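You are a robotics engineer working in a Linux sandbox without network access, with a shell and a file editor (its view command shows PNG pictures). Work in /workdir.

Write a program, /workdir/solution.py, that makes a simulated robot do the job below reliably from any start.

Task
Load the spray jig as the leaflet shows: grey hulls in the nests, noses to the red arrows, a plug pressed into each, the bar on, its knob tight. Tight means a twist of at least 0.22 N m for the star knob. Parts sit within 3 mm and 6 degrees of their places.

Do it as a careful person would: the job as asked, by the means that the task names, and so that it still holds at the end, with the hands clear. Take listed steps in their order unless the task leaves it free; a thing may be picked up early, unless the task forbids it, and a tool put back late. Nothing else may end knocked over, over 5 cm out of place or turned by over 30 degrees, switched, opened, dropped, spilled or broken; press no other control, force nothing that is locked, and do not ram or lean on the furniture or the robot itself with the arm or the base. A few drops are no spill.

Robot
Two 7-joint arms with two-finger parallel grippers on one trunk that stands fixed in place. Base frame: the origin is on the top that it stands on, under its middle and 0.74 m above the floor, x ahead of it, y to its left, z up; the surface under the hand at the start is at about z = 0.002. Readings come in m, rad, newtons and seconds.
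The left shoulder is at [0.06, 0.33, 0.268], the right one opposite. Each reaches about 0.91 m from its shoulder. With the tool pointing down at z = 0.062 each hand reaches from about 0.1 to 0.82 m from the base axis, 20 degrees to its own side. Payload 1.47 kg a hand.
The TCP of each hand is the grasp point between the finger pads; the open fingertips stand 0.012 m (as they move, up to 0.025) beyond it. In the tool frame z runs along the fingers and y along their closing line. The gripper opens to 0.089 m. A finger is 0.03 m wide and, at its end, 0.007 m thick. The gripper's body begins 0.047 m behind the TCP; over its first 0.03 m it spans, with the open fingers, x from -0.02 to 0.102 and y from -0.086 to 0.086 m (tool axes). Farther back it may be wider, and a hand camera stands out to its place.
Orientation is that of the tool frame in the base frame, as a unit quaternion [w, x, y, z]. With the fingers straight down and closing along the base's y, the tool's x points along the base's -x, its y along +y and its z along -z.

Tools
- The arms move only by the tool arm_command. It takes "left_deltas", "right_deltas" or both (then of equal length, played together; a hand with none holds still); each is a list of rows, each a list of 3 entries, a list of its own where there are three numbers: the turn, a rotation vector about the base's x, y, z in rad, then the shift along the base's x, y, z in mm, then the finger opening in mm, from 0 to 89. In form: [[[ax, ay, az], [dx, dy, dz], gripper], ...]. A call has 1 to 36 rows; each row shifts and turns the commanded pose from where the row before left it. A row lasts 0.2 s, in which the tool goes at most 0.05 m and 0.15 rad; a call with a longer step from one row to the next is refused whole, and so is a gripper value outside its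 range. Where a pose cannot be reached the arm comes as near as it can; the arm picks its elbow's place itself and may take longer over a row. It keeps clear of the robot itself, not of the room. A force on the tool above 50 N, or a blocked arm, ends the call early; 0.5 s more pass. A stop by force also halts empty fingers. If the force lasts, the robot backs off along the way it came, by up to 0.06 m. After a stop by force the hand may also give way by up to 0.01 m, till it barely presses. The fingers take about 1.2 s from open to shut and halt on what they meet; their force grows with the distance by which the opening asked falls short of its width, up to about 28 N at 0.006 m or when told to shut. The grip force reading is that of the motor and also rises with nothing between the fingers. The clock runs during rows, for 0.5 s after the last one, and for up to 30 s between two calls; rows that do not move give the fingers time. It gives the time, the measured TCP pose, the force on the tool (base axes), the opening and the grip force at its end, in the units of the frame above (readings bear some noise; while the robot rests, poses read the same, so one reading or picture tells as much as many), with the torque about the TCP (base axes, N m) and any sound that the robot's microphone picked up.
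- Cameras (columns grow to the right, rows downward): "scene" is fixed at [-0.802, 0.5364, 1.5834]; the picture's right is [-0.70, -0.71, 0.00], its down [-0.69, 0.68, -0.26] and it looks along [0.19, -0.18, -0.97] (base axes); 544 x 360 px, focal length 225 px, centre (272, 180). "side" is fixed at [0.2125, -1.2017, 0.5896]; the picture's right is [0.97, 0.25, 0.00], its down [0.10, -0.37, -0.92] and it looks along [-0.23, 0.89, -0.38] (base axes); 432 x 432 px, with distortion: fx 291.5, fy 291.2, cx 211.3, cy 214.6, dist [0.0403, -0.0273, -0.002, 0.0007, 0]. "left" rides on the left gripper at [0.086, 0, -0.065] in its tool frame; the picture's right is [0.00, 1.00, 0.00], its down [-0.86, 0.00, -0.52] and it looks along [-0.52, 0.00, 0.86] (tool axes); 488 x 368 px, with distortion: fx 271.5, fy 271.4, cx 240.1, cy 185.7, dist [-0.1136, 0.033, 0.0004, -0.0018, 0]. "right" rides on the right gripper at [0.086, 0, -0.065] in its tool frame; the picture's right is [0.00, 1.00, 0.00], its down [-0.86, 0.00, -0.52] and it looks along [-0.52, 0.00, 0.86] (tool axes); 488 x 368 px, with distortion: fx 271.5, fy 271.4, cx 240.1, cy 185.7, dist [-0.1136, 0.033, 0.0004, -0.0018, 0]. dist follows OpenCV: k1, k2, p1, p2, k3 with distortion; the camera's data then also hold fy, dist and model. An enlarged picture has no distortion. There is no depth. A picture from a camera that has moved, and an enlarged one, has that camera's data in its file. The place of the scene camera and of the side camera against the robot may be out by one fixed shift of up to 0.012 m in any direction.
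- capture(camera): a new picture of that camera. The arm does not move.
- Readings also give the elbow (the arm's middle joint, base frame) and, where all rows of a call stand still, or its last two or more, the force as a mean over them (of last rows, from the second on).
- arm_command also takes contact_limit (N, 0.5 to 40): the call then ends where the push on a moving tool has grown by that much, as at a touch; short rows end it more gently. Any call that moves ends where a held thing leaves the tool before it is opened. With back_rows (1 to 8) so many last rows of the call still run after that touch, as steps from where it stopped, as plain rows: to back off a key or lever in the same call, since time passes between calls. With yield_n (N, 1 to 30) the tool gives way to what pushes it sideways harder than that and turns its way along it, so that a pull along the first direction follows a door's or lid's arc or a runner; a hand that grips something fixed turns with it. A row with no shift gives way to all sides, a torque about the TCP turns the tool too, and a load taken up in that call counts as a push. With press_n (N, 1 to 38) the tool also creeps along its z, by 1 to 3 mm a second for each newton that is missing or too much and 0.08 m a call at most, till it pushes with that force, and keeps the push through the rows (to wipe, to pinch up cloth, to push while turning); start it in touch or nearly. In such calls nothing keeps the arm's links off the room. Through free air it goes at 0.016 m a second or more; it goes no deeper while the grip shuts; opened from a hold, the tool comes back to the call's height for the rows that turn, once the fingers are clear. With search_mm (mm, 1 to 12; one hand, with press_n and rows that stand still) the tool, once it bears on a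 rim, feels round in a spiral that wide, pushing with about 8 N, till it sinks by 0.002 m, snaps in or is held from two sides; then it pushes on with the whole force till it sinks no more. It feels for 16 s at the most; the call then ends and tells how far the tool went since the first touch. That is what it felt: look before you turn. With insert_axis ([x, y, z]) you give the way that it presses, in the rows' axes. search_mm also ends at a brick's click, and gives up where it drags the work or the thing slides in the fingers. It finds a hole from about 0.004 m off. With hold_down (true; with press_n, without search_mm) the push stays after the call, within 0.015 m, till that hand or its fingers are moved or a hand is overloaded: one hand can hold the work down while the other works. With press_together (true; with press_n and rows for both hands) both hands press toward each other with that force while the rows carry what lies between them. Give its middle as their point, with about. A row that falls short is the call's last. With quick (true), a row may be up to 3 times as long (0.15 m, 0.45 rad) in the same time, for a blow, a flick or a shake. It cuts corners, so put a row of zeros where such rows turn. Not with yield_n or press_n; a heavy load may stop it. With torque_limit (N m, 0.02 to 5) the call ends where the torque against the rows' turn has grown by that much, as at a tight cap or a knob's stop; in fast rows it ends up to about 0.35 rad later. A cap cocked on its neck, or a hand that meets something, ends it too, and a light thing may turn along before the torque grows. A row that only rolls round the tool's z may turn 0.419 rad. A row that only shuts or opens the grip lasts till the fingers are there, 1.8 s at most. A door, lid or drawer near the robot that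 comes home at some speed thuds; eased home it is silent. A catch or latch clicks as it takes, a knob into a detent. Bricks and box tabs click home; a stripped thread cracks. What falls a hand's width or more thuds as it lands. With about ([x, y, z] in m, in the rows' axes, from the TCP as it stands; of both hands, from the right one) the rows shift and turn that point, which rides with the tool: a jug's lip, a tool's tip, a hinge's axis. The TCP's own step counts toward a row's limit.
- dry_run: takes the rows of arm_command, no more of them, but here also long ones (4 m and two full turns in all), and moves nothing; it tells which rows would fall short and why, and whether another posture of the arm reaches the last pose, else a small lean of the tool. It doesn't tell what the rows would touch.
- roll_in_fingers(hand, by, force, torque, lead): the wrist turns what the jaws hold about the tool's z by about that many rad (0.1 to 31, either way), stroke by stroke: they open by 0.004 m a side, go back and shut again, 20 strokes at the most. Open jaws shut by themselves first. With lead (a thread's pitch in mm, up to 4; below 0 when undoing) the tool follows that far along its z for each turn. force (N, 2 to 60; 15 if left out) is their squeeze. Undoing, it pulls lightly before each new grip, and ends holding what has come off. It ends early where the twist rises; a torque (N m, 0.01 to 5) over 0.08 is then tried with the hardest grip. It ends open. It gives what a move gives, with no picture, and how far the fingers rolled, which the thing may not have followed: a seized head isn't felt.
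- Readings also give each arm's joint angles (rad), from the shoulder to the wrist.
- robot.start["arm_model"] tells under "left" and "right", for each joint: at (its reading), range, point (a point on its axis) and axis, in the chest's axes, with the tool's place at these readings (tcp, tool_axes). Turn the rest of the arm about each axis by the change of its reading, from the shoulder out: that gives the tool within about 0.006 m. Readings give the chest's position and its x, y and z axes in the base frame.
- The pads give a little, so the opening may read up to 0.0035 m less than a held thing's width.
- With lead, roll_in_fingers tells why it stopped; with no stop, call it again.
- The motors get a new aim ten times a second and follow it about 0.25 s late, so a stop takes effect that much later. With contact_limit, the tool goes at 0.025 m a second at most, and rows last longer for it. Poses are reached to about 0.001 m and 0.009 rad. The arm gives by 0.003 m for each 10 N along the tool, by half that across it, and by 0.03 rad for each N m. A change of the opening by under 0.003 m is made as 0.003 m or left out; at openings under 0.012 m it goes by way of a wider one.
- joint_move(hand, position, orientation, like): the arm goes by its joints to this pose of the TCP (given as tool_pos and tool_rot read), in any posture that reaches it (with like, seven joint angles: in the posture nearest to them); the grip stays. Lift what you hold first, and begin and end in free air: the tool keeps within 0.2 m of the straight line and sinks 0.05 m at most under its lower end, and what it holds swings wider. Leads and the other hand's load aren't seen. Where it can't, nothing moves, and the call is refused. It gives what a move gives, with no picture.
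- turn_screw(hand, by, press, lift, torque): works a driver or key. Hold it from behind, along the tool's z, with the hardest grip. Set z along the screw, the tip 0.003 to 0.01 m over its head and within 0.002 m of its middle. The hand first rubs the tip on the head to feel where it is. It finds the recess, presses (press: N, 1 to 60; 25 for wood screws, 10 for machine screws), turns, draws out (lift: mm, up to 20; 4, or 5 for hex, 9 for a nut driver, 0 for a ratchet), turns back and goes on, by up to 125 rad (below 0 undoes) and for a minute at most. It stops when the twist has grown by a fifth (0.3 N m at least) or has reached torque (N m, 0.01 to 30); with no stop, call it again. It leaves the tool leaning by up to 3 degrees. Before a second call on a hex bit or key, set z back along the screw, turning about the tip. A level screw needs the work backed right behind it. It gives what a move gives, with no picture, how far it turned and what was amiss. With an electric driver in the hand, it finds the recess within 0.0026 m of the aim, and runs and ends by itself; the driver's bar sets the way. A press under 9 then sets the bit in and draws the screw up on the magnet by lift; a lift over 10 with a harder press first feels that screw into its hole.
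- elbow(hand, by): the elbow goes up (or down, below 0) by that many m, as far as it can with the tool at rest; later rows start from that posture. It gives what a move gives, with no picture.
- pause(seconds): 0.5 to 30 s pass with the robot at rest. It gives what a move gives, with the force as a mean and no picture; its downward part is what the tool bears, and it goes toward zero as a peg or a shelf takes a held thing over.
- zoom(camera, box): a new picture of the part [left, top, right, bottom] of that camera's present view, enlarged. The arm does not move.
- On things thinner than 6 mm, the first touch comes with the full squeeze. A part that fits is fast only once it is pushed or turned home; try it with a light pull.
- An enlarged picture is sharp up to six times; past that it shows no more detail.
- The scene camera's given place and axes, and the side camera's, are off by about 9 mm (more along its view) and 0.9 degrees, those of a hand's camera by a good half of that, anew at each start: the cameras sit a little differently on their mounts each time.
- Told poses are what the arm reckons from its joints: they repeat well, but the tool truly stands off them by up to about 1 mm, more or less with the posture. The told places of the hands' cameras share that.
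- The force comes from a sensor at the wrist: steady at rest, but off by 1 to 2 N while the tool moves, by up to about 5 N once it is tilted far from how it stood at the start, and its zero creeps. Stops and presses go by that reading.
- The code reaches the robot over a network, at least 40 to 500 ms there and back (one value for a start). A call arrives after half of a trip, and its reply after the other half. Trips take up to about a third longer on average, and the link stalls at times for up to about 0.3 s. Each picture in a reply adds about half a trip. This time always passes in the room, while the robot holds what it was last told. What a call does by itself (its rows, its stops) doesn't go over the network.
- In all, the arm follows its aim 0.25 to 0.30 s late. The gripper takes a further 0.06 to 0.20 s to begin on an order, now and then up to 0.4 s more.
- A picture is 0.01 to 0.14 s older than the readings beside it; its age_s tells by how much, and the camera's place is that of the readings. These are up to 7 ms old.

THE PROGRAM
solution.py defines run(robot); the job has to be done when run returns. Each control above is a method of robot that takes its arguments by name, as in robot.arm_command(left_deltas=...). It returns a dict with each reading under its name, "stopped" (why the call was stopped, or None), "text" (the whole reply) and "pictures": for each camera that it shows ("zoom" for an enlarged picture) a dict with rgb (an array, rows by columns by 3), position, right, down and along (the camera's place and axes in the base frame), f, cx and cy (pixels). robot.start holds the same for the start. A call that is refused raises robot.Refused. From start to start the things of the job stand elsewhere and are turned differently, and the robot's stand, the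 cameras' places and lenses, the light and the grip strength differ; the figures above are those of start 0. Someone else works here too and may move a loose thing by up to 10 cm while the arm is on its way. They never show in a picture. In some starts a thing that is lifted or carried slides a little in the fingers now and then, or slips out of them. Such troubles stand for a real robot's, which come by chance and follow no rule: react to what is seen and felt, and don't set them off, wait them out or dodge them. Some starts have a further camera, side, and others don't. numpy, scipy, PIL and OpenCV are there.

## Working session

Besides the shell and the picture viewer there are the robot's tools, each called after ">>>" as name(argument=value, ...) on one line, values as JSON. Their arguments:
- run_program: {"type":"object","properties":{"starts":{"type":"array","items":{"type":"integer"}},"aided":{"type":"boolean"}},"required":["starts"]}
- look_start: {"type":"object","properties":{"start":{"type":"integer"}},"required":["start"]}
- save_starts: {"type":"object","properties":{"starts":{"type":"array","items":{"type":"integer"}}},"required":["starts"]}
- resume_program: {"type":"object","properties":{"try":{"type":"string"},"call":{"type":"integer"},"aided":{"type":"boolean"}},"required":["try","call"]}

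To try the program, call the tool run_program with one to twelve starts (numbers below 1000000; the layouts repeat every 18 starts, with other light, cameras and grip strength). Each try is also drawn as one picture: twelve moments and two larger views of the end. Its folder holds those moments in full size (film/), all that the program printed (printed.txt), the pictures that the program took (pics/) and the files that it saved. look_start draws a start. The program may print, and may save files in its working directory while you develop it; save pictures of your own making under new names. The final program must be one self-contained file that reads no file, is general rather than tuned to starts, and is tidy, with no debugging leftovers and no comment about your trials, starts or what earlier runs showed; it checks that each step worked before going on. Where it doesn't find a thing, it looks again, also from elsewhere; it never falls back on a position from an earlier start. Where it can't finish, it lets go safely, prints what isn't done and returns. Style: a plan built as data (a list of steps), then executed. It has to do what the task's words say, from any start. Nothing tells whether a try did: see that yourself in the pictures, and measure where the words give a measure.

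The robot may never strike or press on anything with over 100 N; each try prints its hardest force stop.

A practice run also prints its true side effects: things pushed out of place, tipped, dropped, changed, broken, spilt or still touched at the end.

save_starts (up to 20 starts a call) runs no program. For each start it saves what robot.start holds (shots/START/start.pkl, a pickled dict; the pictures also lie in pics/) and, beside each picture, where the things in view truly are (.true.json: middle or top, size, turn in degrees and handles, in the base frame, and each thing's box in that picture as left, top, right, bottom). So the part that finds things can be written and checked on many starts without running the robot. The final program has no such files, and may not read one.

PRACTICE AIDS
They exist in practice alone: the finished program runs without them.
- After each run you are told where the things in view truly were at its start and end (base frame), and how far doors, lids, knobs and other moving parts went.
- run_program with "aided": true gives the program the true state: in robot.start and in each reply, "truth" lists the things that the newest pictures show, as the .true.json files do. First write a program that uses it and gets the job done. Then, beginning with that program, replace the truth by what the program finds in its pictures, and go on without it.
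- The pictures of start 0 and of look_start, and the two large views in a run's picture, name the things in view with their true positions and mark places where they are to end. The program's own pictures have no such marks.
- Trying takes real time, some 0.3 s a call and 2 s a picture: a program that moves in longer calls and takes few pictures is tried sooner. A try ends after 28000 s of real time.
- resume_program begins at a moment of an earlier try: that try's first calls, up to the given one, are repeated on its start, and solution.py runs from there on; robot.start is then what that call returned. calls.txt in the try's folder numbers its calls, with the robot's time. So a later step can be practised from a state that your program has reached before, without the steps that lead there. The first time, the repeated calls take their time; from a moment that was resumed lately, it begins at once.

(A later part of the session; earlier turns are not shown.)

```bash
cd /workdir; ls -R runs/002_start0; cat runs/002_start0/calls.txt | cut -c1-200; cut -c1-600 runs/002_start0/printed.txt | head -150
```

```text
runs/002_start0:
calls.txt
film
film.png
pics
printed.txt
solution.py

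runs/002_start0/film:
00_0s.png
01_0s.png
02_5s.png
03_5s.png
04_5s.png
05_5s.png
06_12s.png
07_12s.png
08_12s.png
09_12s.png
10_16s.png
11_16s.png

runs/002_start0/pics:
000_left.json
000_left.png
000_right.json
000_right.png
000_scene.json
000_scene.png
000_side.json
000_side.png
003_right.json
003_right.png
004_zoom.json
004_zoom.png
005_zoom.json
005_zoom.png
006_zoom.json
006_zoom.png
007_zoom.json
007_zoom.png
008_zoom.json
008_zoom.png
011_right.json
011_right.png
013_right.json
013_right.png
016_right.json
016_right.png
018_right.json
018_right.png
1 1.7 s arm_command
2 3.4 s arm_command
3 3.6 s capture
4 3.9 s zoom
5 4.3 s zoom
6 4.6 s zoom
7 5.0 s zoom
8 5.3 s zoom
9 7.0 s arm_command
10 7.2 s capture
11 8.9 s arm_command
12 9.1 s capture
13 11.8 s arm_command
14 12.0 s capture
15 15.2 s arm_command
16 15.4 s capture
/workdir/runs/002_start0 ['.link', 'solution.py', 'printed.txt', 'pics'] ['Refused', 'start']
[{'name': 'primed hull', 'centre': [0.313, 0.486, 0.017], 'size': [0.05, 0.104, 0.022], 'yaw': -70.0, 'tilt': 0, 'foot_top_z': [0.006, 0.028]}, {'name': 'primed hull', 'centre': [0.338, 0.408, 0.017], 'size': [0.05, 0.104, 0.022], 'yaw': -75.0, 'tilt': 0, 'foot_top_z': [0.006, 0.028]}, {'name': 'primed hull', 'centre': [0.456, -0.237, 0.017], 'size': [0.05, 0.104, 0.022], 'yaw': 100.0, 'tilt': 0, 'foot_top_z': [0.006, 0.028]}, {'name': 'primed hull', 'centre': [0.468, -0.318, 0.017], 'size': [0.05, 0.104, 0.022], 'yaw': -84.0, 'tilt': 0, 'foot_top_z': [0.006, 0.028]}, {'name': 'clamp bar', 'ce
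time_s: 1.7
left_tool_pos: [0.2993, 0.4495, 0.299]
left_tool_rot: [0.0, 0.001, 1.0, -0.002]
left_contact_force: [-0.3, 0.2, -0.1]
left_wrist_torque: [-0.02, -0.05, 0.0]
left_gripper_width: 0.0889
left_grasp_force: 0.0
left_joint angles: [0.737, -1.131, -0.689, 2.4, -0.618, 1.728, -2.857]
left_elbow: [-0.1012, 0.521, 0.4292]
right_tool_pos: [0.3181, -0.0385, 0.3718]
right_tool_rot: [0.0, 0.0, 1.0, 0.0]
right_contact_force: [0.1, 0.0, 0.2]
right_wrist_torque: [0.0, 0.03, 0.0]
right_gripper_width: 0.0889
right_grasp_force: 0.1
right_joint angles: [0.723, -0.291, 0.101, 1.925, 0.03, 1.506, -2.323]
right_elbow: [0.031, -0.349, 0.564]
left joints allow a turn about the tool's z of: [1.047, -6.283]
chest position: [-0.0001, 0.0001, 0.2681]
chest axes: [[1.0, 0.0, 0.0], [0.0, 1.0, 0.0], [0.0, 0.0, 1.0]]
['stopped', 'text', 'time_s', 'left_tool_pos', 'left_tool_rot', 'left_contact_force', 'left_wrist_torque', 'left_gripper_width', 'left_grasp_force', 'left_joint angles', 'left_elbow', 'right_tool_pos', 'right_tool_rot', 'right_contact_force', 'right_wrist_torque', 'right_gripper_width', 'right_grasp_force', 'right_joint angles', 'right_elbow', "left joints allow a turn about the tool's z of", 'chest position', 'chest axes', 'truth', 'pictures'] []
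time_s: 3.4
left_tool_pos: [0.2999, 0.4495, 0.3002]
left_tool_rot: [-0.001, 0.001, 1.0, 0.0]
left_contact_force: [-0.2, 0.0, 0.2]
left_wrist_torque: [0.01, -0.01, 0.0]
left_gripper_width: 0.0889
left_grasp_force: 0.1
left_joint angles: [0.738, -1.126, -0.688, 2.395, -0.618, 1.73, -2.855]
left_elbow: [-0.0999, 0.5211, 0.4311]
right_tool_pos: [0.3004, 0.0604, 0.3006]
right_tool_rot: [0.221, 0.001, 0.975, -0.001]
right_contact_force: [-0.4, -0.2, 0.1]
right_wrist_torque: [0.04, -0.06, 0.02]
right_gripper_width: 0.0889
right_grasp_force: 0.0
right_joint angles: [0.752, -0.23, 0.41, 2.147, -0.367, 1.054, -1.822]
right_elbow: [0.0311, -0.3281, 0.564]
right joints allow a turn about the tool's z of: [5.76, -1.222]
chest position: [-0.0001, 0.0001, 0.2681]
chest axes: [[1.0, 0.0, 0.0], [0.0, 1.0, 0.0], [0.0, 0.0, 1.0]]
['stopped', 'text', 'time_s', 'left_tool_pos', 'left_tool_rot', 'left_contact_force', 'left_wrist_torque', 'left_gripper_width', 'left_grasp_force', 'left_joint angles', 'left_elbow', 'right_tool_pos', 'right_tool_rot', 'right_contact_force', 'right_wrist_torque', 'right_gripper_width', 'right_grasp_force', 'right_joint angles', 'right_elbow', "right joints allow a turn about the tool's z of", 'chest position', 'chest axes', 'truth', 'pictures'] []
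taken dict_keys(['stopped', 'text', 'taken', 'truth', 'pictures'])
1.59 times; it has an f, cx and cy of its own {'position': array([0.1952, 0.0597, 0.3218]), 'right': array([ 7.0e-04,  1.0e+00, -2.3e-03]), 'down': array([0.5495, 0.0015, 0.8355]), 'along': array([ 0.8355, -0.0019, -0.5495]), 'f': 432.2, 'cx': 234.1, 'cy': 213.6, 'age_s': 0.037, 'rgb': (372, 488, 3)}
3.19 times; it has an f, cx and cy of its own {'position': array([0.1952, 0.0597, 0.3219]), 'right': array([ 7.0e-04,  1.0e+00, -2.2e-03]), 'down': array([0.5494, 0.0014, 0.8356]), 'along': array([ 0.8356, -0.0018, -0.5494]), 'f': 866.9, 'cx': 470.6, 'cy': 422.6, 'age_s': 0.042, 'rgb': (372, 488, 3)}
3.16 times; it has an f, cx and cy of its own {'position': array([0.1952, 0.0597, 0.3219]), 'right': array([ 7.0e-04,  1.0e+00, -2.2e-03]), 'down': array([0.5494, 0.0014, 0.8355]), 'along': array([ 0.8355, -0.0018, -0.5494]), 'f': 857.5, 'cx': -15.7, 'cy': 421.8, 'age_s': 0.023, 'rgb': (372, 488, 3)}
3.24 times; it has an f, cx and cy of its own {'position': array([0.1952, 0.0597, 0.3219]), 'right': array([ 8.0e-04,  1.0e+00, -2.2e-03]), 'down': array([0.5495, 0.0014, 0.8355]), 'along': array([ 0.8355, -0.0019, -0.5495]), 'f': 879.4, 'cx': 471.6, 'cy': 53.4, 'age_s': 0.039, 'rgb': (372, 488, 3)}
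3.19 times; it has an f, cx and cy of its own {'position': array([0.1952, 0.0597, 0.3219]), 'right': array([ 8.0e-04,  1.0e+00, -2.2e-03]), 'down': array([0.5495, 0.0014, 0.8355]), 'along': array([ 0.8355, -0.0019, -0.5495]), 'f': 867.2, 'cx': -15.9, 'cy': 54.0, 'age_s': 0.034, 'rgb': (372, 488, 3)}
time_s: 7.0
left_tool_pos: [0.2999, 0.4494, 0.3002]
left_tool_rot: [-0.001, 0.001, 1.0, 0.0]
left_contact_force: [-0.3, 0.0, 0.2]
left_wrist_torque: [0.0, -0.05, 0.01]
left_gripper_width: 0.0889
left_grasp_force: 0.1
left_joint angles: [0.738, -1.126, -0.688, 2.395, -0.618, 1.73, -2.855]
left_elbow: [-0.0999, 0.5211, 0.4311]
right_tool_pos: [0.3299, 0.0607, 0.2]
right_tool_rot: [0.003, 0.001, 1.0, 0.001]
right_contact_force: [-0.1, 0.5, -0.1]
right_wrist_torque: [-0.06, -0.02, 0.0]
right_gripper_width: 0.0889
right_grasp_force: 0.0
right_joint angles: [0.698, 0.044, 0.272, 2.077, -0.017, 1.019, -2.159]
right_elbow: [0.0992, -0.2791, 0.559]
right joints allow a turn about the tool's z of: [5.236, -0.873]
chest position: [-0.0001, 0.0001, 0.2681]
chest axes: [[1.0, 0.0, 0.0], [0.0, 1.0, 0.0], [0.0, 0.0, 1.0]]
['stopped', 'text', 'time_s', 'left_tool_pos', 'left_tool_rot', 'left_contact_force', 'left_wrist_torque', 'left_gripper_width', 'left_grasp_force', 'left_joint angles', 'left_elbow', 'right_tool_pos', 'right_tool_rot', 'right_contact_force', 'right_wrist_torque', 'right_gripper_width', 'right_grasp_force', 'right_joint angles', 'right_elbow', "right joints allow a turn about the tool's z of", 'chest position', 'chest axes', 'truth', 'pictures'] []
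time_s: 8.9
left_tool_pos: [0.2999, 0.4494, 0.3002]
left_tool_rot: [-0.001, 0.001, 1.0, 0.0]
left_contact_force: [-0.3, 0.0, 0.2]
left_wrist_torque: [0.0, -0.04, 0.0]
left_gripper_width: 0.0889
left_grasp_force: 0.0
left_joint angles: [0.738, -1.126, -0.686, 2.395, -0.618, 1.73, -2.855]
left_elbow: [-0.0999, 0.5211, 0.4311]
right_tool_pos: [0.3595, 0.0596, 0.2]
right_tool_rot: [-0.249, -0.004, 0.969, 0.003]
right_contact_force: [0.7, -0.4, 0.0]
right_wrist_torque: [0.06, 0.09, -0.03]
right_gripper_width: 0.0889
right_grasp_force: 0.1
right_joint angles: [0.557, 0.387, 0.236, 1.635, 0.265, 1.494, -2.429]
right_elbow: [0.1882, -0.2362, 0.52]
right joints allow a turn about the tool's z of: [5.76, -0.698]
chest position: [-0.0001, 0.0001, 0.2681]
chest axes: [[1.0, 0.0, 0.0], [0.0, 1.0, 0.0], [0.0, 0.0, 1.0]]
['stopped', 'text', 'time_s', 'left_tool_pos', 'left_tool_rot', 'left_contact_force', 'left_wrist_torque', 'left_gripper_width', 'left_grasp_force', 'left_joint angles', 'left_elbow', 'right_tool_pos', 'right_tool_rot', 'right_contact_force', 'right_wrist_torque', 'right_gripper_width', 'right_grasp_force', 'right_joint angles', 'right_elbow', "right joints allow a turn about the tool's z of", 'chest position', 'chest axes', 'truth', 'pictures'] []
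time_s: 11.8
left_tool_pos: [0.2998, 0.4497, 0.3001]
left_tool_rot: [-0.001, 0.001, 1.0, 0.0]
left_contact_force: [-0.3, -0.1, 0.3]
left_wrist_torque: [0.01, -0.04, 0.01]
left_gripper_width: 0.0889
left_grasp_force: 0.1
left_joint angles: [0.738, -1.126, -0.688, 2.395, -0.618, 1.73, -2.857]
left_elbow: [-0.0999, 0.5211, 0.4311]
right_tool_pos: [0.43, -0.2811, 0.1488]
right_tool_rot: [-0.001, 0.002, 1.0, -0.002]
right_contact_force: [0.2, 0.0, 0.3]
right_wrist_torque: [0.0, 0.02, 0.0]
right_gripper_width: 0.0889
right_grasp_force: 0.0
right_joint angles: [0.208, -0.209, -0.075, 2.508, -0.026, 0.846, -2.985]
right_elbow: [0.0508, -0.336, 0.5662]
right joints allow a turn about the tool's z of: [6.283, -0.175]
chest position: [-0.0001, 0.0001, 0.2681]
chest axes: [[1.0, 0.0, 0.0], [0.0, 1.0, 0.0], [0.0, 0.0, 1.0]]
['stopped', 'text', 'time_s', 'left_tool_pos', 'left_tool_rot', 'left_contact_force', 'left_wrist_torque', 'left_gripper_width', 'left_grasp_force', 'left_joint angles', 'left_elbow', 'right_tool_pos', 'right_tool_rot', 'right_contact_force', 'right_wrist_torque', 'right_gripper_width', 'right_grasp_force', 'right_joint angles', 'right_elbow', "right joints allow a turn about the tool's z of", 'chest position', 'chest axes', 'truth', 'pictures'] []
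time_s: 15.2
left_tool_pos: [0.2998, 0.4497, 0.3001]
left_tool_rot: [-0.001, 0.001, 1.0, 0.0]
left_contact_force: [-0.4, 0.0, 0.3]
left_wrist_torque: [0.0, -0.06, 0.01]
left_gripper_width: 0.0889
left_grasp_force: 0.1
left_joint angles: [0.738, -1.126, -0.688, 2.395, -0.618, 1.73, -2.857]
left_elbow: [-0.0999, 0.5211, 0.4311]
right_tool_pos: [0.2012, -0.1134, 0.1213]
right_tool_rot: [0.002, -0.001, 1.0, 0.001]
right_contact_force: [-0.2, -0.2, 0.0]
right_wrist_torque: [0.02, -0.03, 0.0]
right_gripper_width: 0.0889
right_grasp_force: 0.1
right_joint angles: [0.668, -0.644, 0.365, 2.904, 0.283, 0.867, -2.363]
right_elbow: [-0.059, -0.4001, 0.5322]
right joints allow a turn about the tool's z of: [6.109, -1.745]
chest position: [-0.0001, 0.0001, 0.2681]
chest axes: [[1.0, 0.0, 0.0], [0.0, 1.0, 0.0], [0.0, 0.0, 1.0]]
['stopped', 'text', 'time_s', 'left_tool_pos', 'left_tool_rot', 'left_contact_force', 'left_wrist_torque', 'left_gripper_width', 'left_grasp_force', 'left_joint angles', 'left_elbow', 'right_tool_pos', 'right_tool_rot', 'right_contact_force', 'right_wrist_torque', 'right_gripper_width', 'right_grasp_force', 'right_joint angles', 'right_elbow', "right joints allow a turn about the tool's z of", 'chest position', 'chest axes', 'truth', 'pictures'] []
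[{'name': 'primed hull', 'centre': [0.313, 0.486, 0.017], 'size': [0.05, 0.104, 0.022], 'yaw': -70.0, 'tilt': 0, 'foot_top_z': [0.006, 0.028]}, {'name': 'primed hull', 'centre': [0.338, 0.408, 0.017], 'size': [0.05, 0.104, 0.022], 'yaw': -75.0, 'tilt': 0, 'foot_top_z': [0.006, 0.028]}, {'name': 'primed hull', 'centre': [0.456, -0.237, 0.017], 'size': [0.05, 0.104, 0.022], 'yaw': 100.0, 'tilt': 0, 'foot_top_z': [0.006, 0.028]}, {'name': 'primed hull', 'centre': [0.468, -0.318, 0.017], 'size': [0.05, 0.104, 0.022], 'yaw': -84.0, 'tilt': 0, 'foot_top_z': [0.006, 0.028]}, {'name': 'clamp bar', 'ce
```

View /workdir/runs/002_start0/film.png

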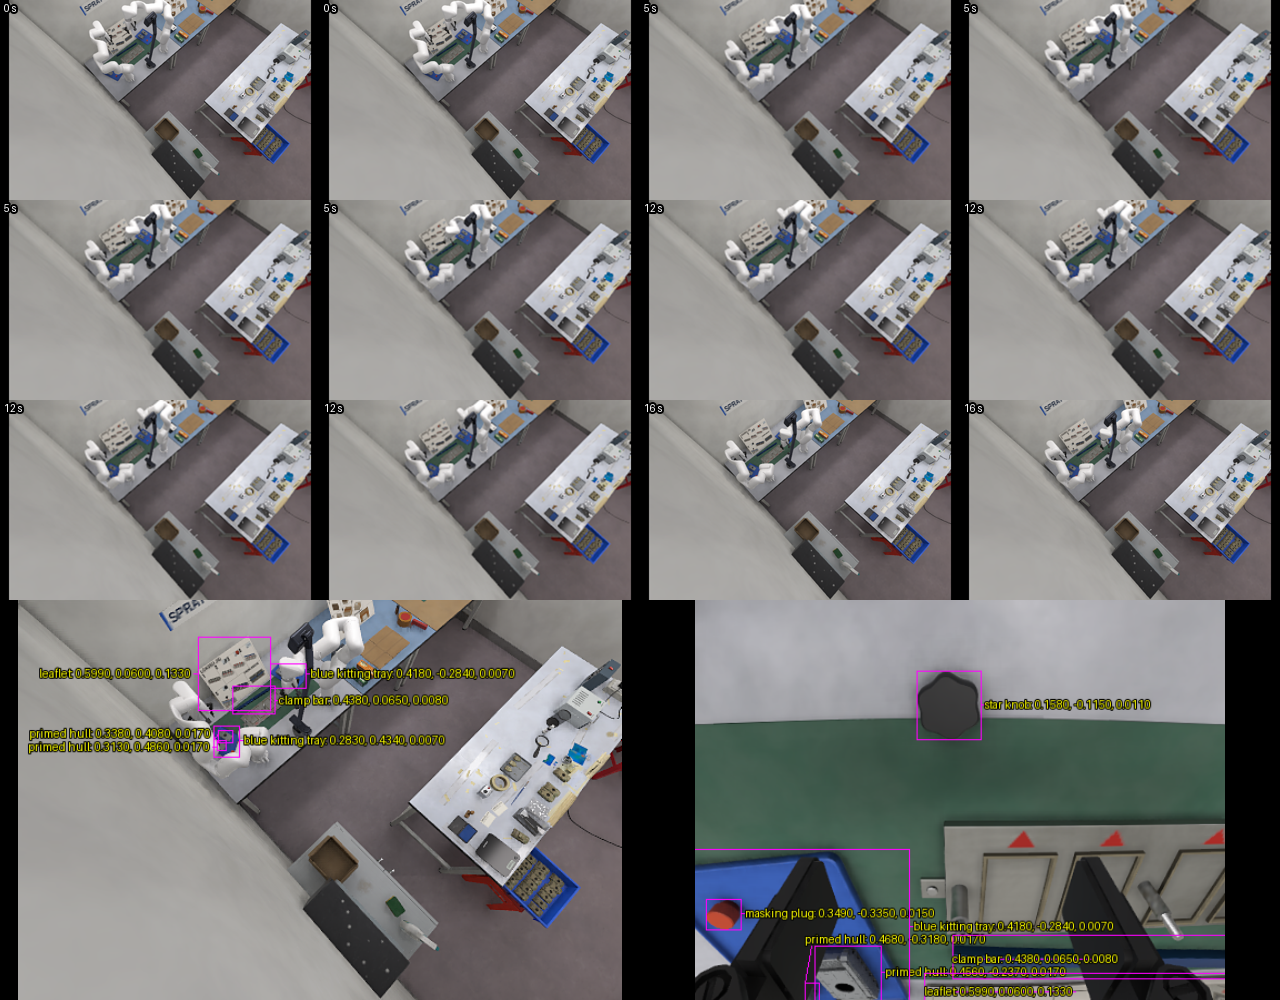

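```bash
cd /workdir; cat > mont.py <<'E'
import sys,cv2,numpy as np
# usage: mont.py out cols scale rot180 files...
out,cols,sc,rot=sys.argv[1],int(sys.argv[2]),float(sys.argv[3]),int(sys.argv[4])
ims=[]
for f in sys.argv[5:]:
    im=cv2.imread(f)
    if rot: im=im[::-1,::-1]
    im=cv2.resize(im,(int(488*sc),int(368*sc)),interpolation=cv2.INTER_CUBIC if sc>1 else cv2.INTER_AREA)
    cv2.putText(im,'/'.join(f.split('/')[-3::2]).replace('.png',''),(3,14),0,0.45,(0,255,255),1)
    ims.append(im)
while len(ims)%cols: ims.append(ims[0]*0)
cv2.imwrite(out,np.vstack([np.hstack(ims[i:i+cols]) for i in range(0,len(ims),cols)]))
E
P=runs/002_start0/pics; python3 mont.py a.png 2 1.5 1 $P/003_right.png $P/004_zoom.png $P/008_zoom.png $P/007_zoom.png $P/006_zoom.png $P/005_zoom.png; python3 mont.py b.png 2 1.5 0 $P/011_right.png $P/013_right.png $P/016_right.png $P/018_right.png
```

```text
(no output)
```

View /workdir/a.png

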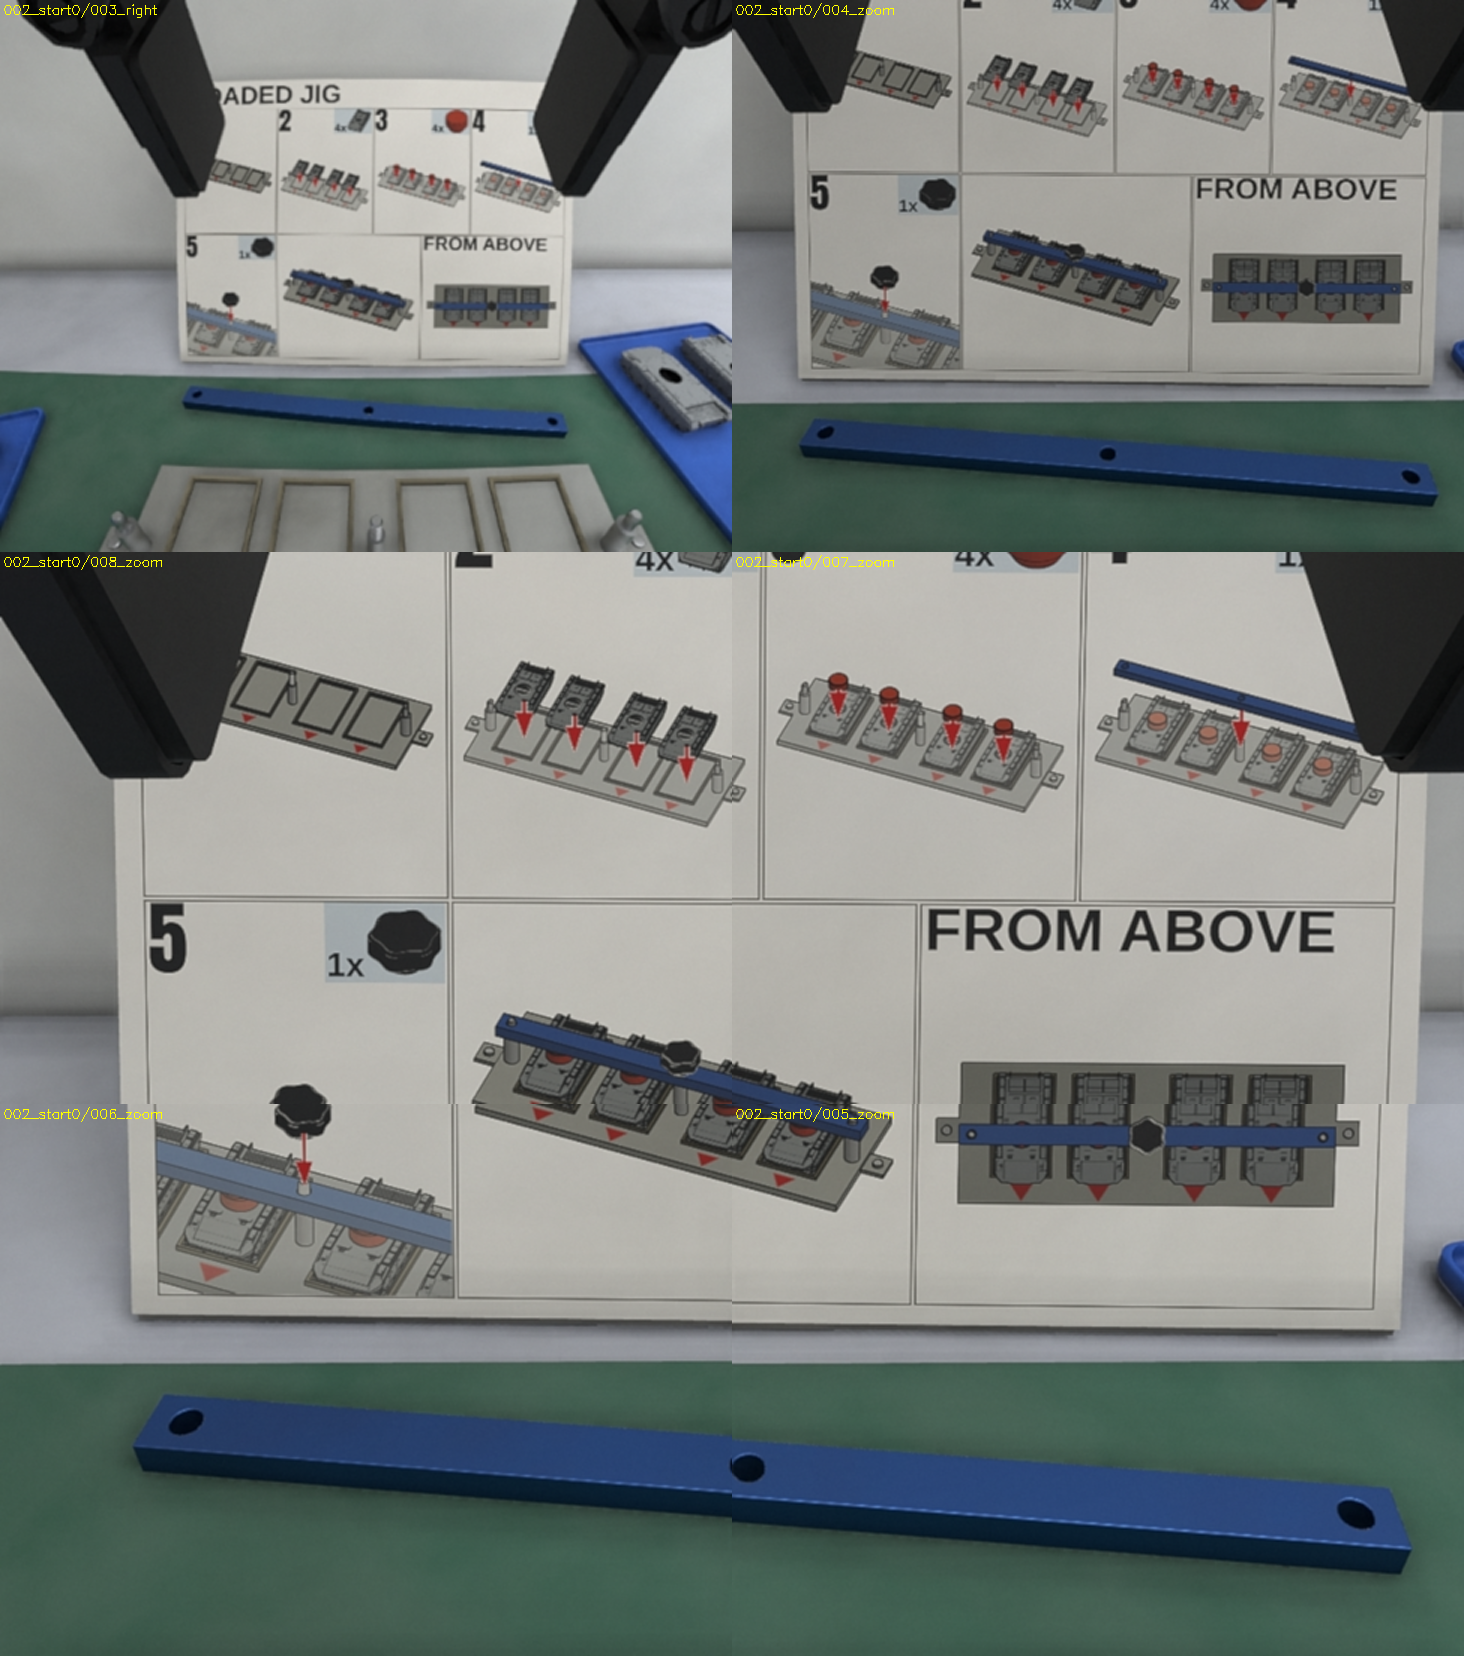

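View /workdir/b.png

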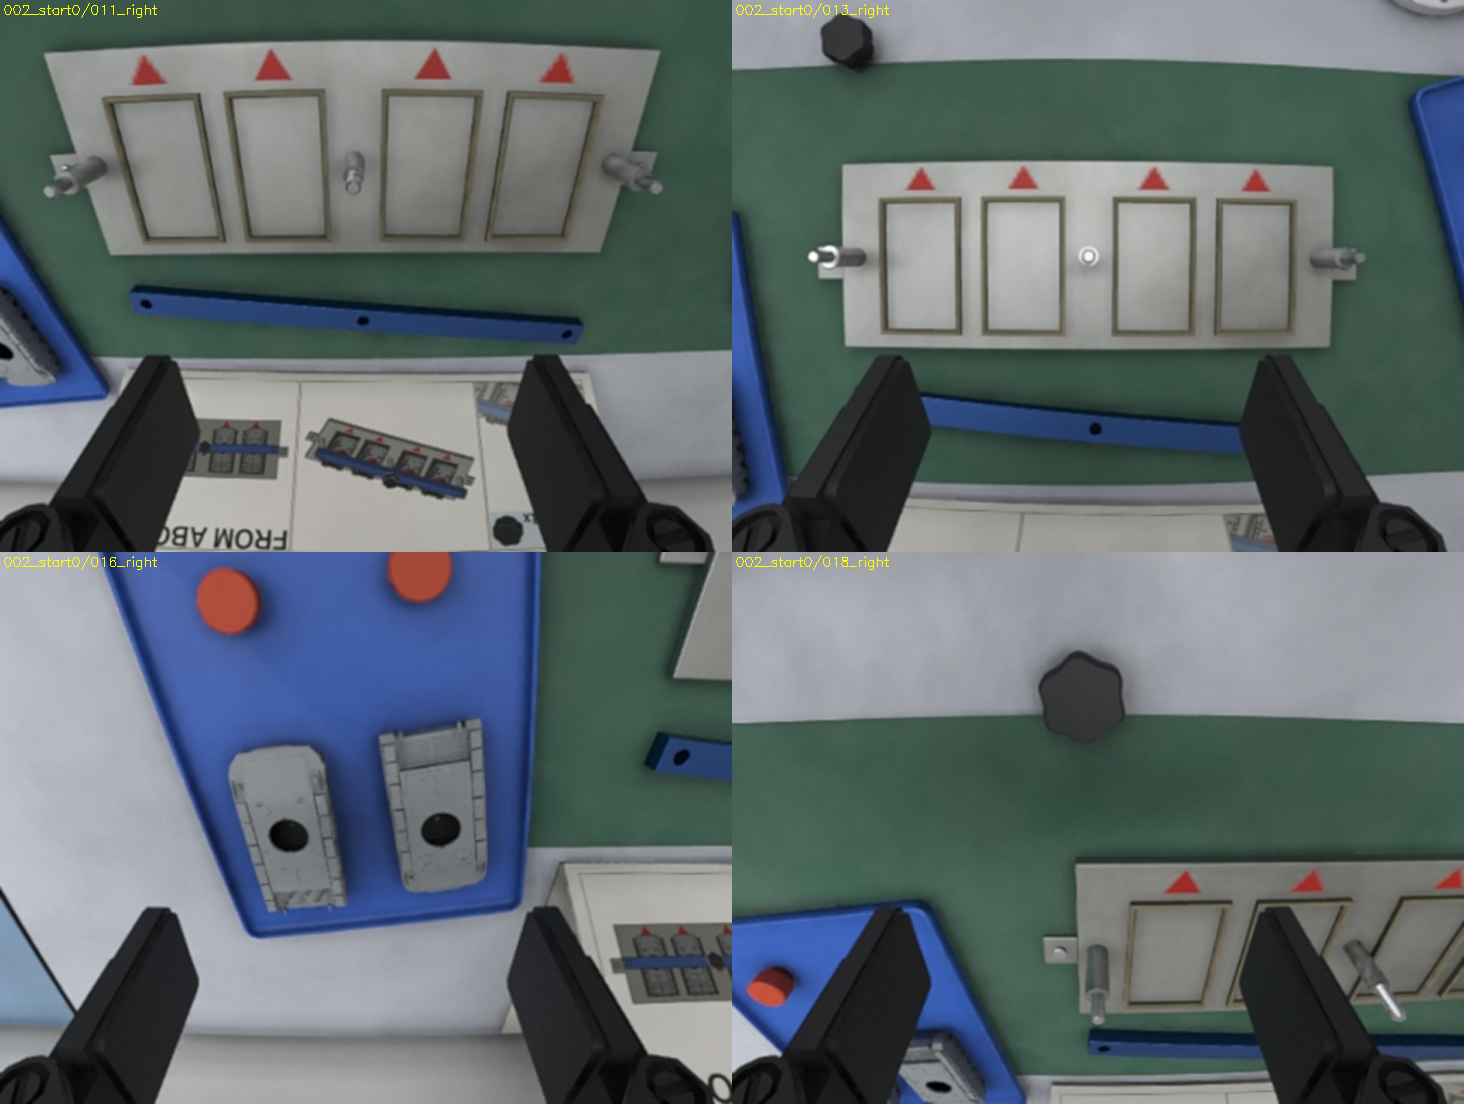

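```bash
cd /workdir; cat > dev.py <<'E'
import numpy as np, os, pickle, time
from scipy.spatial.transform import Rotation as Rot
def q2R(q): return Rot.from_quat([q[1],q[2],q[3],q[0]]).as_matrix()
def down(yaw=0,pitch=0):
    return Rot.from_euler('z',np.radians(yaw)).as_matrix()@Rot.from_euler('y',np.radians(pitch)).as_matrix()@np.diag([-1.,1,-1])
class B:
    def __init__(s,r):
        s.r=r; s.last=r.start; s.shots=[]; s.g={h:r.start[h+'_gripper_width']*1000 for h in('left','right')}
    def pose(s,h): return np.array(s.last[h+'_tool_pos']),q2R(s.last[h+'_tool_rot'])
    def show(s,h,tag=''):
        l=s.last
        print(tag,h,'t',l['time_s'],l[h+'_tool_pos'],l[h+'_tool_rot'],'F',l[h+'_contact_force'],'T',l[h+'_wrist_torque'],'w',l[h+'_gripper_width'],l[h+'_grasp_force'],'q',l[h+'_joint angles'],'stop',l['stopped'])
    def go(s,h,p,R=None,g=None,step=0.04,still=0,**k):
        p0,R0=s.pose(h)
        if g is not None: s.g[h]=g
        rv=Rot.from_matrix(R@R0.T).as_rotvec() if R is not None else np.zeros(3); d=np.array(p)-p0
        n=int(max(1,np.ceil(np.linalg.norm(d)/step),np.ceil(np.linalg.norm(rv)/0.13)))
        rows=[[list(rv/n),list(d/n*1000),s.g[h]]]*n+[[[0,0,0],[0,0,0],s.g[h]]]*still
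        s.last=s.r.arm_command(**{h+'_deltas':rows},**k); s.show(h,'go')
    def rel(s,h,d,rv=(0,0,0),n=1,still=0,g=None,**k):
        if g is not None: s.g[h]=g
        rows=[[list(np.array(rv,float)/n),list(np.array(d,float)/n),s.g[h]]]*n+[[[0,0,0],[0,0,0],s.g[h]]]*still
        s.last=s.r.arm_command(**{h+'_deltas':rows},**k); s.show(h,'rel')
    def grip(s,h,g): s.rel(h,[0,0,0],g=g)
    def cap(s,c,tag=''):
        r=s.r.capture(camera=c); p=dict(r['pictures'][c]); p.update(tag=tag,cam=c,read={k:v for k,v in s.last.items() if k not in('pictures','text')}); s.shots.append(p); return p
    def zoom(s,c,box,tag=''):
        r=s.r.zoom(camera=c,box=[int(b) for b in box]); p=dict(r['pictures']['zoom']); p.update(tag=tag,cam=c,read={k:v for k,v in s.last.items() if k not in('pictures','text')}); s.shots.append(p); return p
    def zoomat(s,c,pic,P,k=4,tag=''):
        d=np.array(P)-pic['position']; x=d@pic['right']/(d@pic['along']); y=d@pic['down']/(d@pic['along'])
        r2=x*x+y*y; m=1-0.1136*r2+0.033*r2*r2
        u=pic['cx']+pic['f']*x*m; v=pic['cy']+pic['f']*y*m
        w,h=488/k/2,368/k/2
        u=np.clip(u,w,488-w); v=np.clip(v,h,368-h)
        return s.zoom(c,[u-w,v-h,u+w,v+h],tag)
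    def save(s): pickle.dump(s.shots,open('shots.pkl','wb'))
E
cat > solution.py <<'E'
exec(open('/workdir/dev.py').read())
def run(robot):
    b=B(robot); t=time.time()
    b.go('left',[0.3,0.45,0.3],down())
    J=np.array([0.325,0.06,0.01])
    views=[([0.33,0.06,0.2],0,0),([0.36,0.06,0.2],0,28),([0.33,0.0,0.17],-45,10),([0.33,0.03,0.2],-90,10),([0.33,0.06,0.17],-135,10),([0.33,0.06,0.2],-180,0),([0.30,0.06,0.15],-180,25),([0.33,0.1,0.2],-225,5),([0.33,0.08,0.25],-270,10)]
    for p,y,pi in views:
        b.go('right',p,down(y,pi),still=3)
        pic=b.cap('right','jig')
        for dy in(-0.12,0,0.12):
            b.zoomat('right',pic,J+[0,dy,0],2.2,'jigz')
    b.save()
    print('real',time.time()-t)
    for i in range(3): b.rel('right',[0,0,0])
    for i in range(4): b.rel('right',[0.3,0,0],still=2)
    for i in range(3): b.rel('right',[0,0,0],rv=[0,0,0.003],still=2)
    print(robot.dry_run(right_deltas=[[[0,0,-1.5],[0,0,0],89],[[0,0,-1.5],[0,0,0],89]]))
    print(robot.dry_run(right_deltas=[[[0,0,1.5],[0,0,0],89]]))
E
```

```text
(no output)
```

>>> run_program(starts=[0])

```text
start 0: the program ran to its end; ended at 50 s after 58 calls; force stops 0; side effects: none; picture: runs/003_start0/film.png
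truly, at the start (base frame, m): primed hull middle [0.313, 0.486, 0.017], turned -70.0 degrees; primed hull middle [0.338, 0.408, 0.017], turned -75.0 degrees; primed hull middle [0.456, -0.237, 0.017], turned 100.0 degrees; primed hull middle [0.468, -0.318, 0.017], turned -84.0 degrees; clamp bar middle [0.438, 0.065, 0.008], turned -96.0 degrees; masking plug middle [0.224, 0.372, 0.015], turned -72.0 degrees; masking plug middle [0.338, -0.254, 0.015], turned -82.0 degrees; masking plug middle [0.349, -0.335, 0.015], turned -82.0 degrees; star knob middle [0.158, -0.115, 0.011], turned 157.0 degrees; blue kitting tray middle [0.283, 0.434, 0.007], turned -72.0 degrees; leaflet middle [0.599, 0.06, 0.133], turned -91.0 degrees
truly, at the end (base frame, m): primed hull middle [0.313, 0.486, 0.017], turned -70.0 degrees; primed hull middle [0.338, 0.408, 0.017], turned -75.0 degrees; primed hull middle [0.456, -0.237, 0.017], turned 100.0 degrees; primed hull middle [0.468, -0.318, 0.017], turned -84.0 degrees; clamp bar middle [0.438, 0.065, 0.008], turned -96.0 degrees; masking plug middle [0.199, 0.45, 0.015], turned -72.0 degrees; masking plug middle [0.224, 0.372, 0.015], turned -72.0 degrees; masking plug middle [0.338, -0.254, 0.015], turned -82.0 degrees; masking plug middle [0.349, -0.335, 0.015], turned -82.0 degrees; star knob middle [0.158, -0.115, 0.011], turned 157.0 degrees; blue kitting tray middle [0.283, 0.434, 0.007], turned -72.0 degrees; leaflet middle [0.599, 0.06, 0.133], turned -91.0 degrees; blue kitting tray middle [0.418, -0.284, 0.007], turned -82.0 degrees
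 -0.704, 0.061] F [0.0, 0.3, -0.4] T [-0.05, 0.0, 0.0] w 0.0889 0.1 q [0.714, 0.187, 0.349, 1.738, -0.15, 1.381, 2.67] stop None
real 38.693641662597656
rel right t 38.1 [0.33, 0.0804, 0.2502] [0.06, 0.705, -0.704, 0.061] F [-0.1, 0.3, -0.4] T [-0.05, -0.02, 0.0] w 0.0889 0.0 q [0.714, 0.187, 0.349, 1.738, -0.15, 1.381, 2.67] stop None
rel right t 39.1 [0.33, 0.0804, 0.2502] [0.06, 0.705, -0.704, 0.061] F [0.1, 0.2, -0.2] T [-0.03, 0.01, 0.0] w 0.0889 0.1 q [0.714, 0.187, 0.349, 1.738, -0.15, 1.381, 2.67] stop None
rel right t 40.0 [0.33, 0.0804, 0.2502] [0.06, 0.705, -0.704, 0.061] F [0.1, 0.1, -0.2] T [-0.01, 0.01, -0.01] w 0.0889 0.1 q [0.714, 0.187, 0.349, 1.738, -0.15, 1.381, 2.67] stop None
rel right t 41.4 [0.33, 0.0804, 0.2502] [0.06, 0.705, -0.704, 0.061] F [0.0, 0.2, -0.2] T [-0.04, 0.01, -0.01] w 0.0889 0.1 q [0.714, 0.187, 0.349, 1.738, -0.15, 1.381, 2.67] stop None
rel right t 42.7 [0.3299, 0.0804, 0.2502] [0.06, 0.705, -0.704, 0.061] F [0.0, 0.0, -0.2] T [0.01, 0.01, 0.0] w 0.0889 0.1 q [0.714, 0.187, 0.349, 1.738, -0.15, 1.381, 2.67] stop None
rel right t 44.1 [0.3308, 0.0796, 0.2502] [0.06, 0.705, -0.704, 0.061] F [-0.1, -0.1, -0.1] T [0.02, -0.01, 0.0] w 0.0889 0.1 q [0.712, 0.185, 0.347, 1.74, -0.15, 1.381, 2.669] stop None
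rel right t 45.4 [0.3308, 0.0797, 0.2501] [0.06, 0.705, -0.704, 0.061] F [0.0, 0.2, -0.1] T [-0.03, -0.01, 0.0] w 0.0889 0.0 q [0.712, 0.185, 0.347, 1.738, -0.15, 1.381, 2.669] stop None
rel right t 46.8 [0.3308, 0.0797, 0.2501] [0.06, 0.705, -0.704, 0.061] F [-0.1, 0.2, -0.1] T [-0.02, -0.01, 0.0] w 0.0889 0.2 q [0.712, 0.185, 0.347, 1.738, -0.15, 1.381, 2.669] stop None
rel right t 48.1 [0.3308, 0.0797, 0.2501] [0.06, 0.705, -0.704, 0.061] F [-0.3, 0.2, 0.0] T [-0.03, -0.04, 0.01] w 0.0889 0.1 q [0.712, 0.185, 0.347, 1.738, -0.15, 1.381, 2.669] stop None
rel right t 49.5 [0.3308, 0.0797, 0.2501] [0.06, 0.705, -0.704, 0.061] F [-0.4, 0.3, 0.0] T [-0.04, -0.07, 0.0] w 0.0889 0.0 q [0.712, 0.185, 0.347, 1.738, -0.15, 1.381, 2.669] stop None
{'stopped': None, 'text': 'right hand would fall short: row 1, 2 (row 1: joint 7 at its end (1 is at the shoulder); short by 0.001 m and 0.122 rad; another posture of the arm reaches the last pose)', 'right hand would fall short': 'row 1, 2 (row 1: joint 7 at its end (1 is at the shoulder); short by 0.001 m and 0.122 rad; another posture of the arm reaches the last pose)', 'pictures': {}}
{'stopped': None, 'text': 'every row is in reach', 'every row is in reach': '', 'pictures': {}}
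```

```bash
cd /workdir; cut -c1-210 runs/003_start0/printed.txt | head -11; cat > pm.py <<'E'
import sys,cv2,numpy as np,pickle
# usage: pm.py shots.pkl out cols scale idx...
S=pickle.load(open(sys.argv[1],'rb'))
out,cols,sc=sys.argv[2],int(sys.argv[3]),float(sys.argv[4])
idx=[int(a) for a in sys.argv[5:]] or range(len(S))
ims=[]
for i in idx:
    im=S[i]['rgb'][:,:,::-1]
    im=cv2.resize(im,(int(488*sc),int(368*sc)),interpolation=cv2.INTER_CUBIC if sc>1 else cv2.INTER_AREA).copy()
    cv2.putText(im,f"{i} {S[i].get('tag','')}",(3,14),0,0.5,(0,255,255),1)
    ims.append(im)
while len(ims)%cols: ims.append(ims[0]*0)
cv2.imwrite(out,np.vstack([np.hstack(ims[i:i+cols]) for i in range(0,len(ims),cols)]))
E
python3 pm.py runs/003_start0/shots.pkl a.png 4 0.8 0 1 2 3 8 9 10 11 12 13 14 15 20 21 22 23 24 25 26 27
```

```text
go left t 1.7 [0.2993, 0.4495, 0.299] [0.0, 0.001, 1.0, -0.002] F [-0.3, 0.2, -0.1] T [-0.02, -0.05, 0.0] w 0.0889 0.0 q [0.737, -1.131, -0.689, 2.4, -0.618, 1.728, -2.857] stop None
go right t 4.0 [0.3298, 0.0601, 0.2002] [0.0, 0.0, 1.0, 0.0] F [-0.2, -0.4, 0.2] T [0.06, -0.04, 0.0] w 0.0889 0.0 q [0.768, 0.045, 0.201, 2.072, -0.01, 1.026, -2.168] stop None
go right t 7.6 [0.3603, 0.0602, 0.2] [-0.241, -0.001, 0.97, 0.0] F [0.2, -0.2, -0.4] T [0.03, 0.05, -0.01] w 0.0889 0.1 q [0.62, 0.379, 0.164, 1.637, 0.278, 1.489, -2.433] stop None
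go right t 11.6 [0.3307, -0.0, 0.1697] [-0.083, 0.382, 0.92, 0.034] F [0.2, 0.1, 0.5] T [-0.03, 0.03, 0.01] w 0.0889 0.0 q [0.658, -0.073, 0.143, 2.306, 0.241, 0.918, -1.7] stop None
go right t 15.8 [0.3296, 0.03, 0.2] [-0.061, 0.706, 0.703, 0.06] F [0.0, -0.2, 0.4] T [0.02, 0.0, 0.0] w 0.0889 0.0 q [0.642, -0.126, 0.237, 2.297, 0.187, 0.845, -0.805] stop None
go right t 19.9 [0.3304, 0.0604, 0.1701] [-0.035, 0.92, 0.382, 0.079] F [0.2, -0.1, 0.3] T [0.02, 0.03, 0.01] w 0.0889 0.1 q [0.621, -0.023, 0.353, 2.293, -0.033, 0.7, 0.211] stop None
go right t 24.0 [0.3299, 0.0598, 0.2] [0.0, 1.0, 0.001, 0.002] F [-0.2, 0.1, -0.6] T [-0.02, -0.03, 0.0] w 0.0889 0.1 q [0.616, 0.045, 0.354, 2.075, -0.021, 1.023, 0.981] stop None
go right t 27.5 [0.2998, 0.06, 0.1503] [0.002, 0.977, -0.002, 0.212] F [-0.7, -0.3, 0.6] T [0.04, -0.06, 0.02] w 0.0889 0.0 q [0.696, -0.023, 0.454, 2.37, -0.611, 0.707, 1.609] stop None
go right t 31.7 [0.3298, 0.0994, 0.1998] [0.018, 0.924, -0.38, 0.045] F [0.6, 0.1, 0.2] T [-0.01, 0.08, 0.0] w 0.0889 0.2 q [0.66, 0.182, 0.414, 1.915, -0.188, 1.094, 1.939] stop None
go right t 35.8 [0.33, 0.0804, 0.2502] [0.06, 0.705, -0.704, 0.061] F [0.0, 0.3, -0.4] T [-0.05, 0.0, 0.0] w 0.0889 0.1 q [0.714, 0.187, 0.349, 1.738, -0.15, 1.381, 2.67] stop None
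real 38.693641662597656
```

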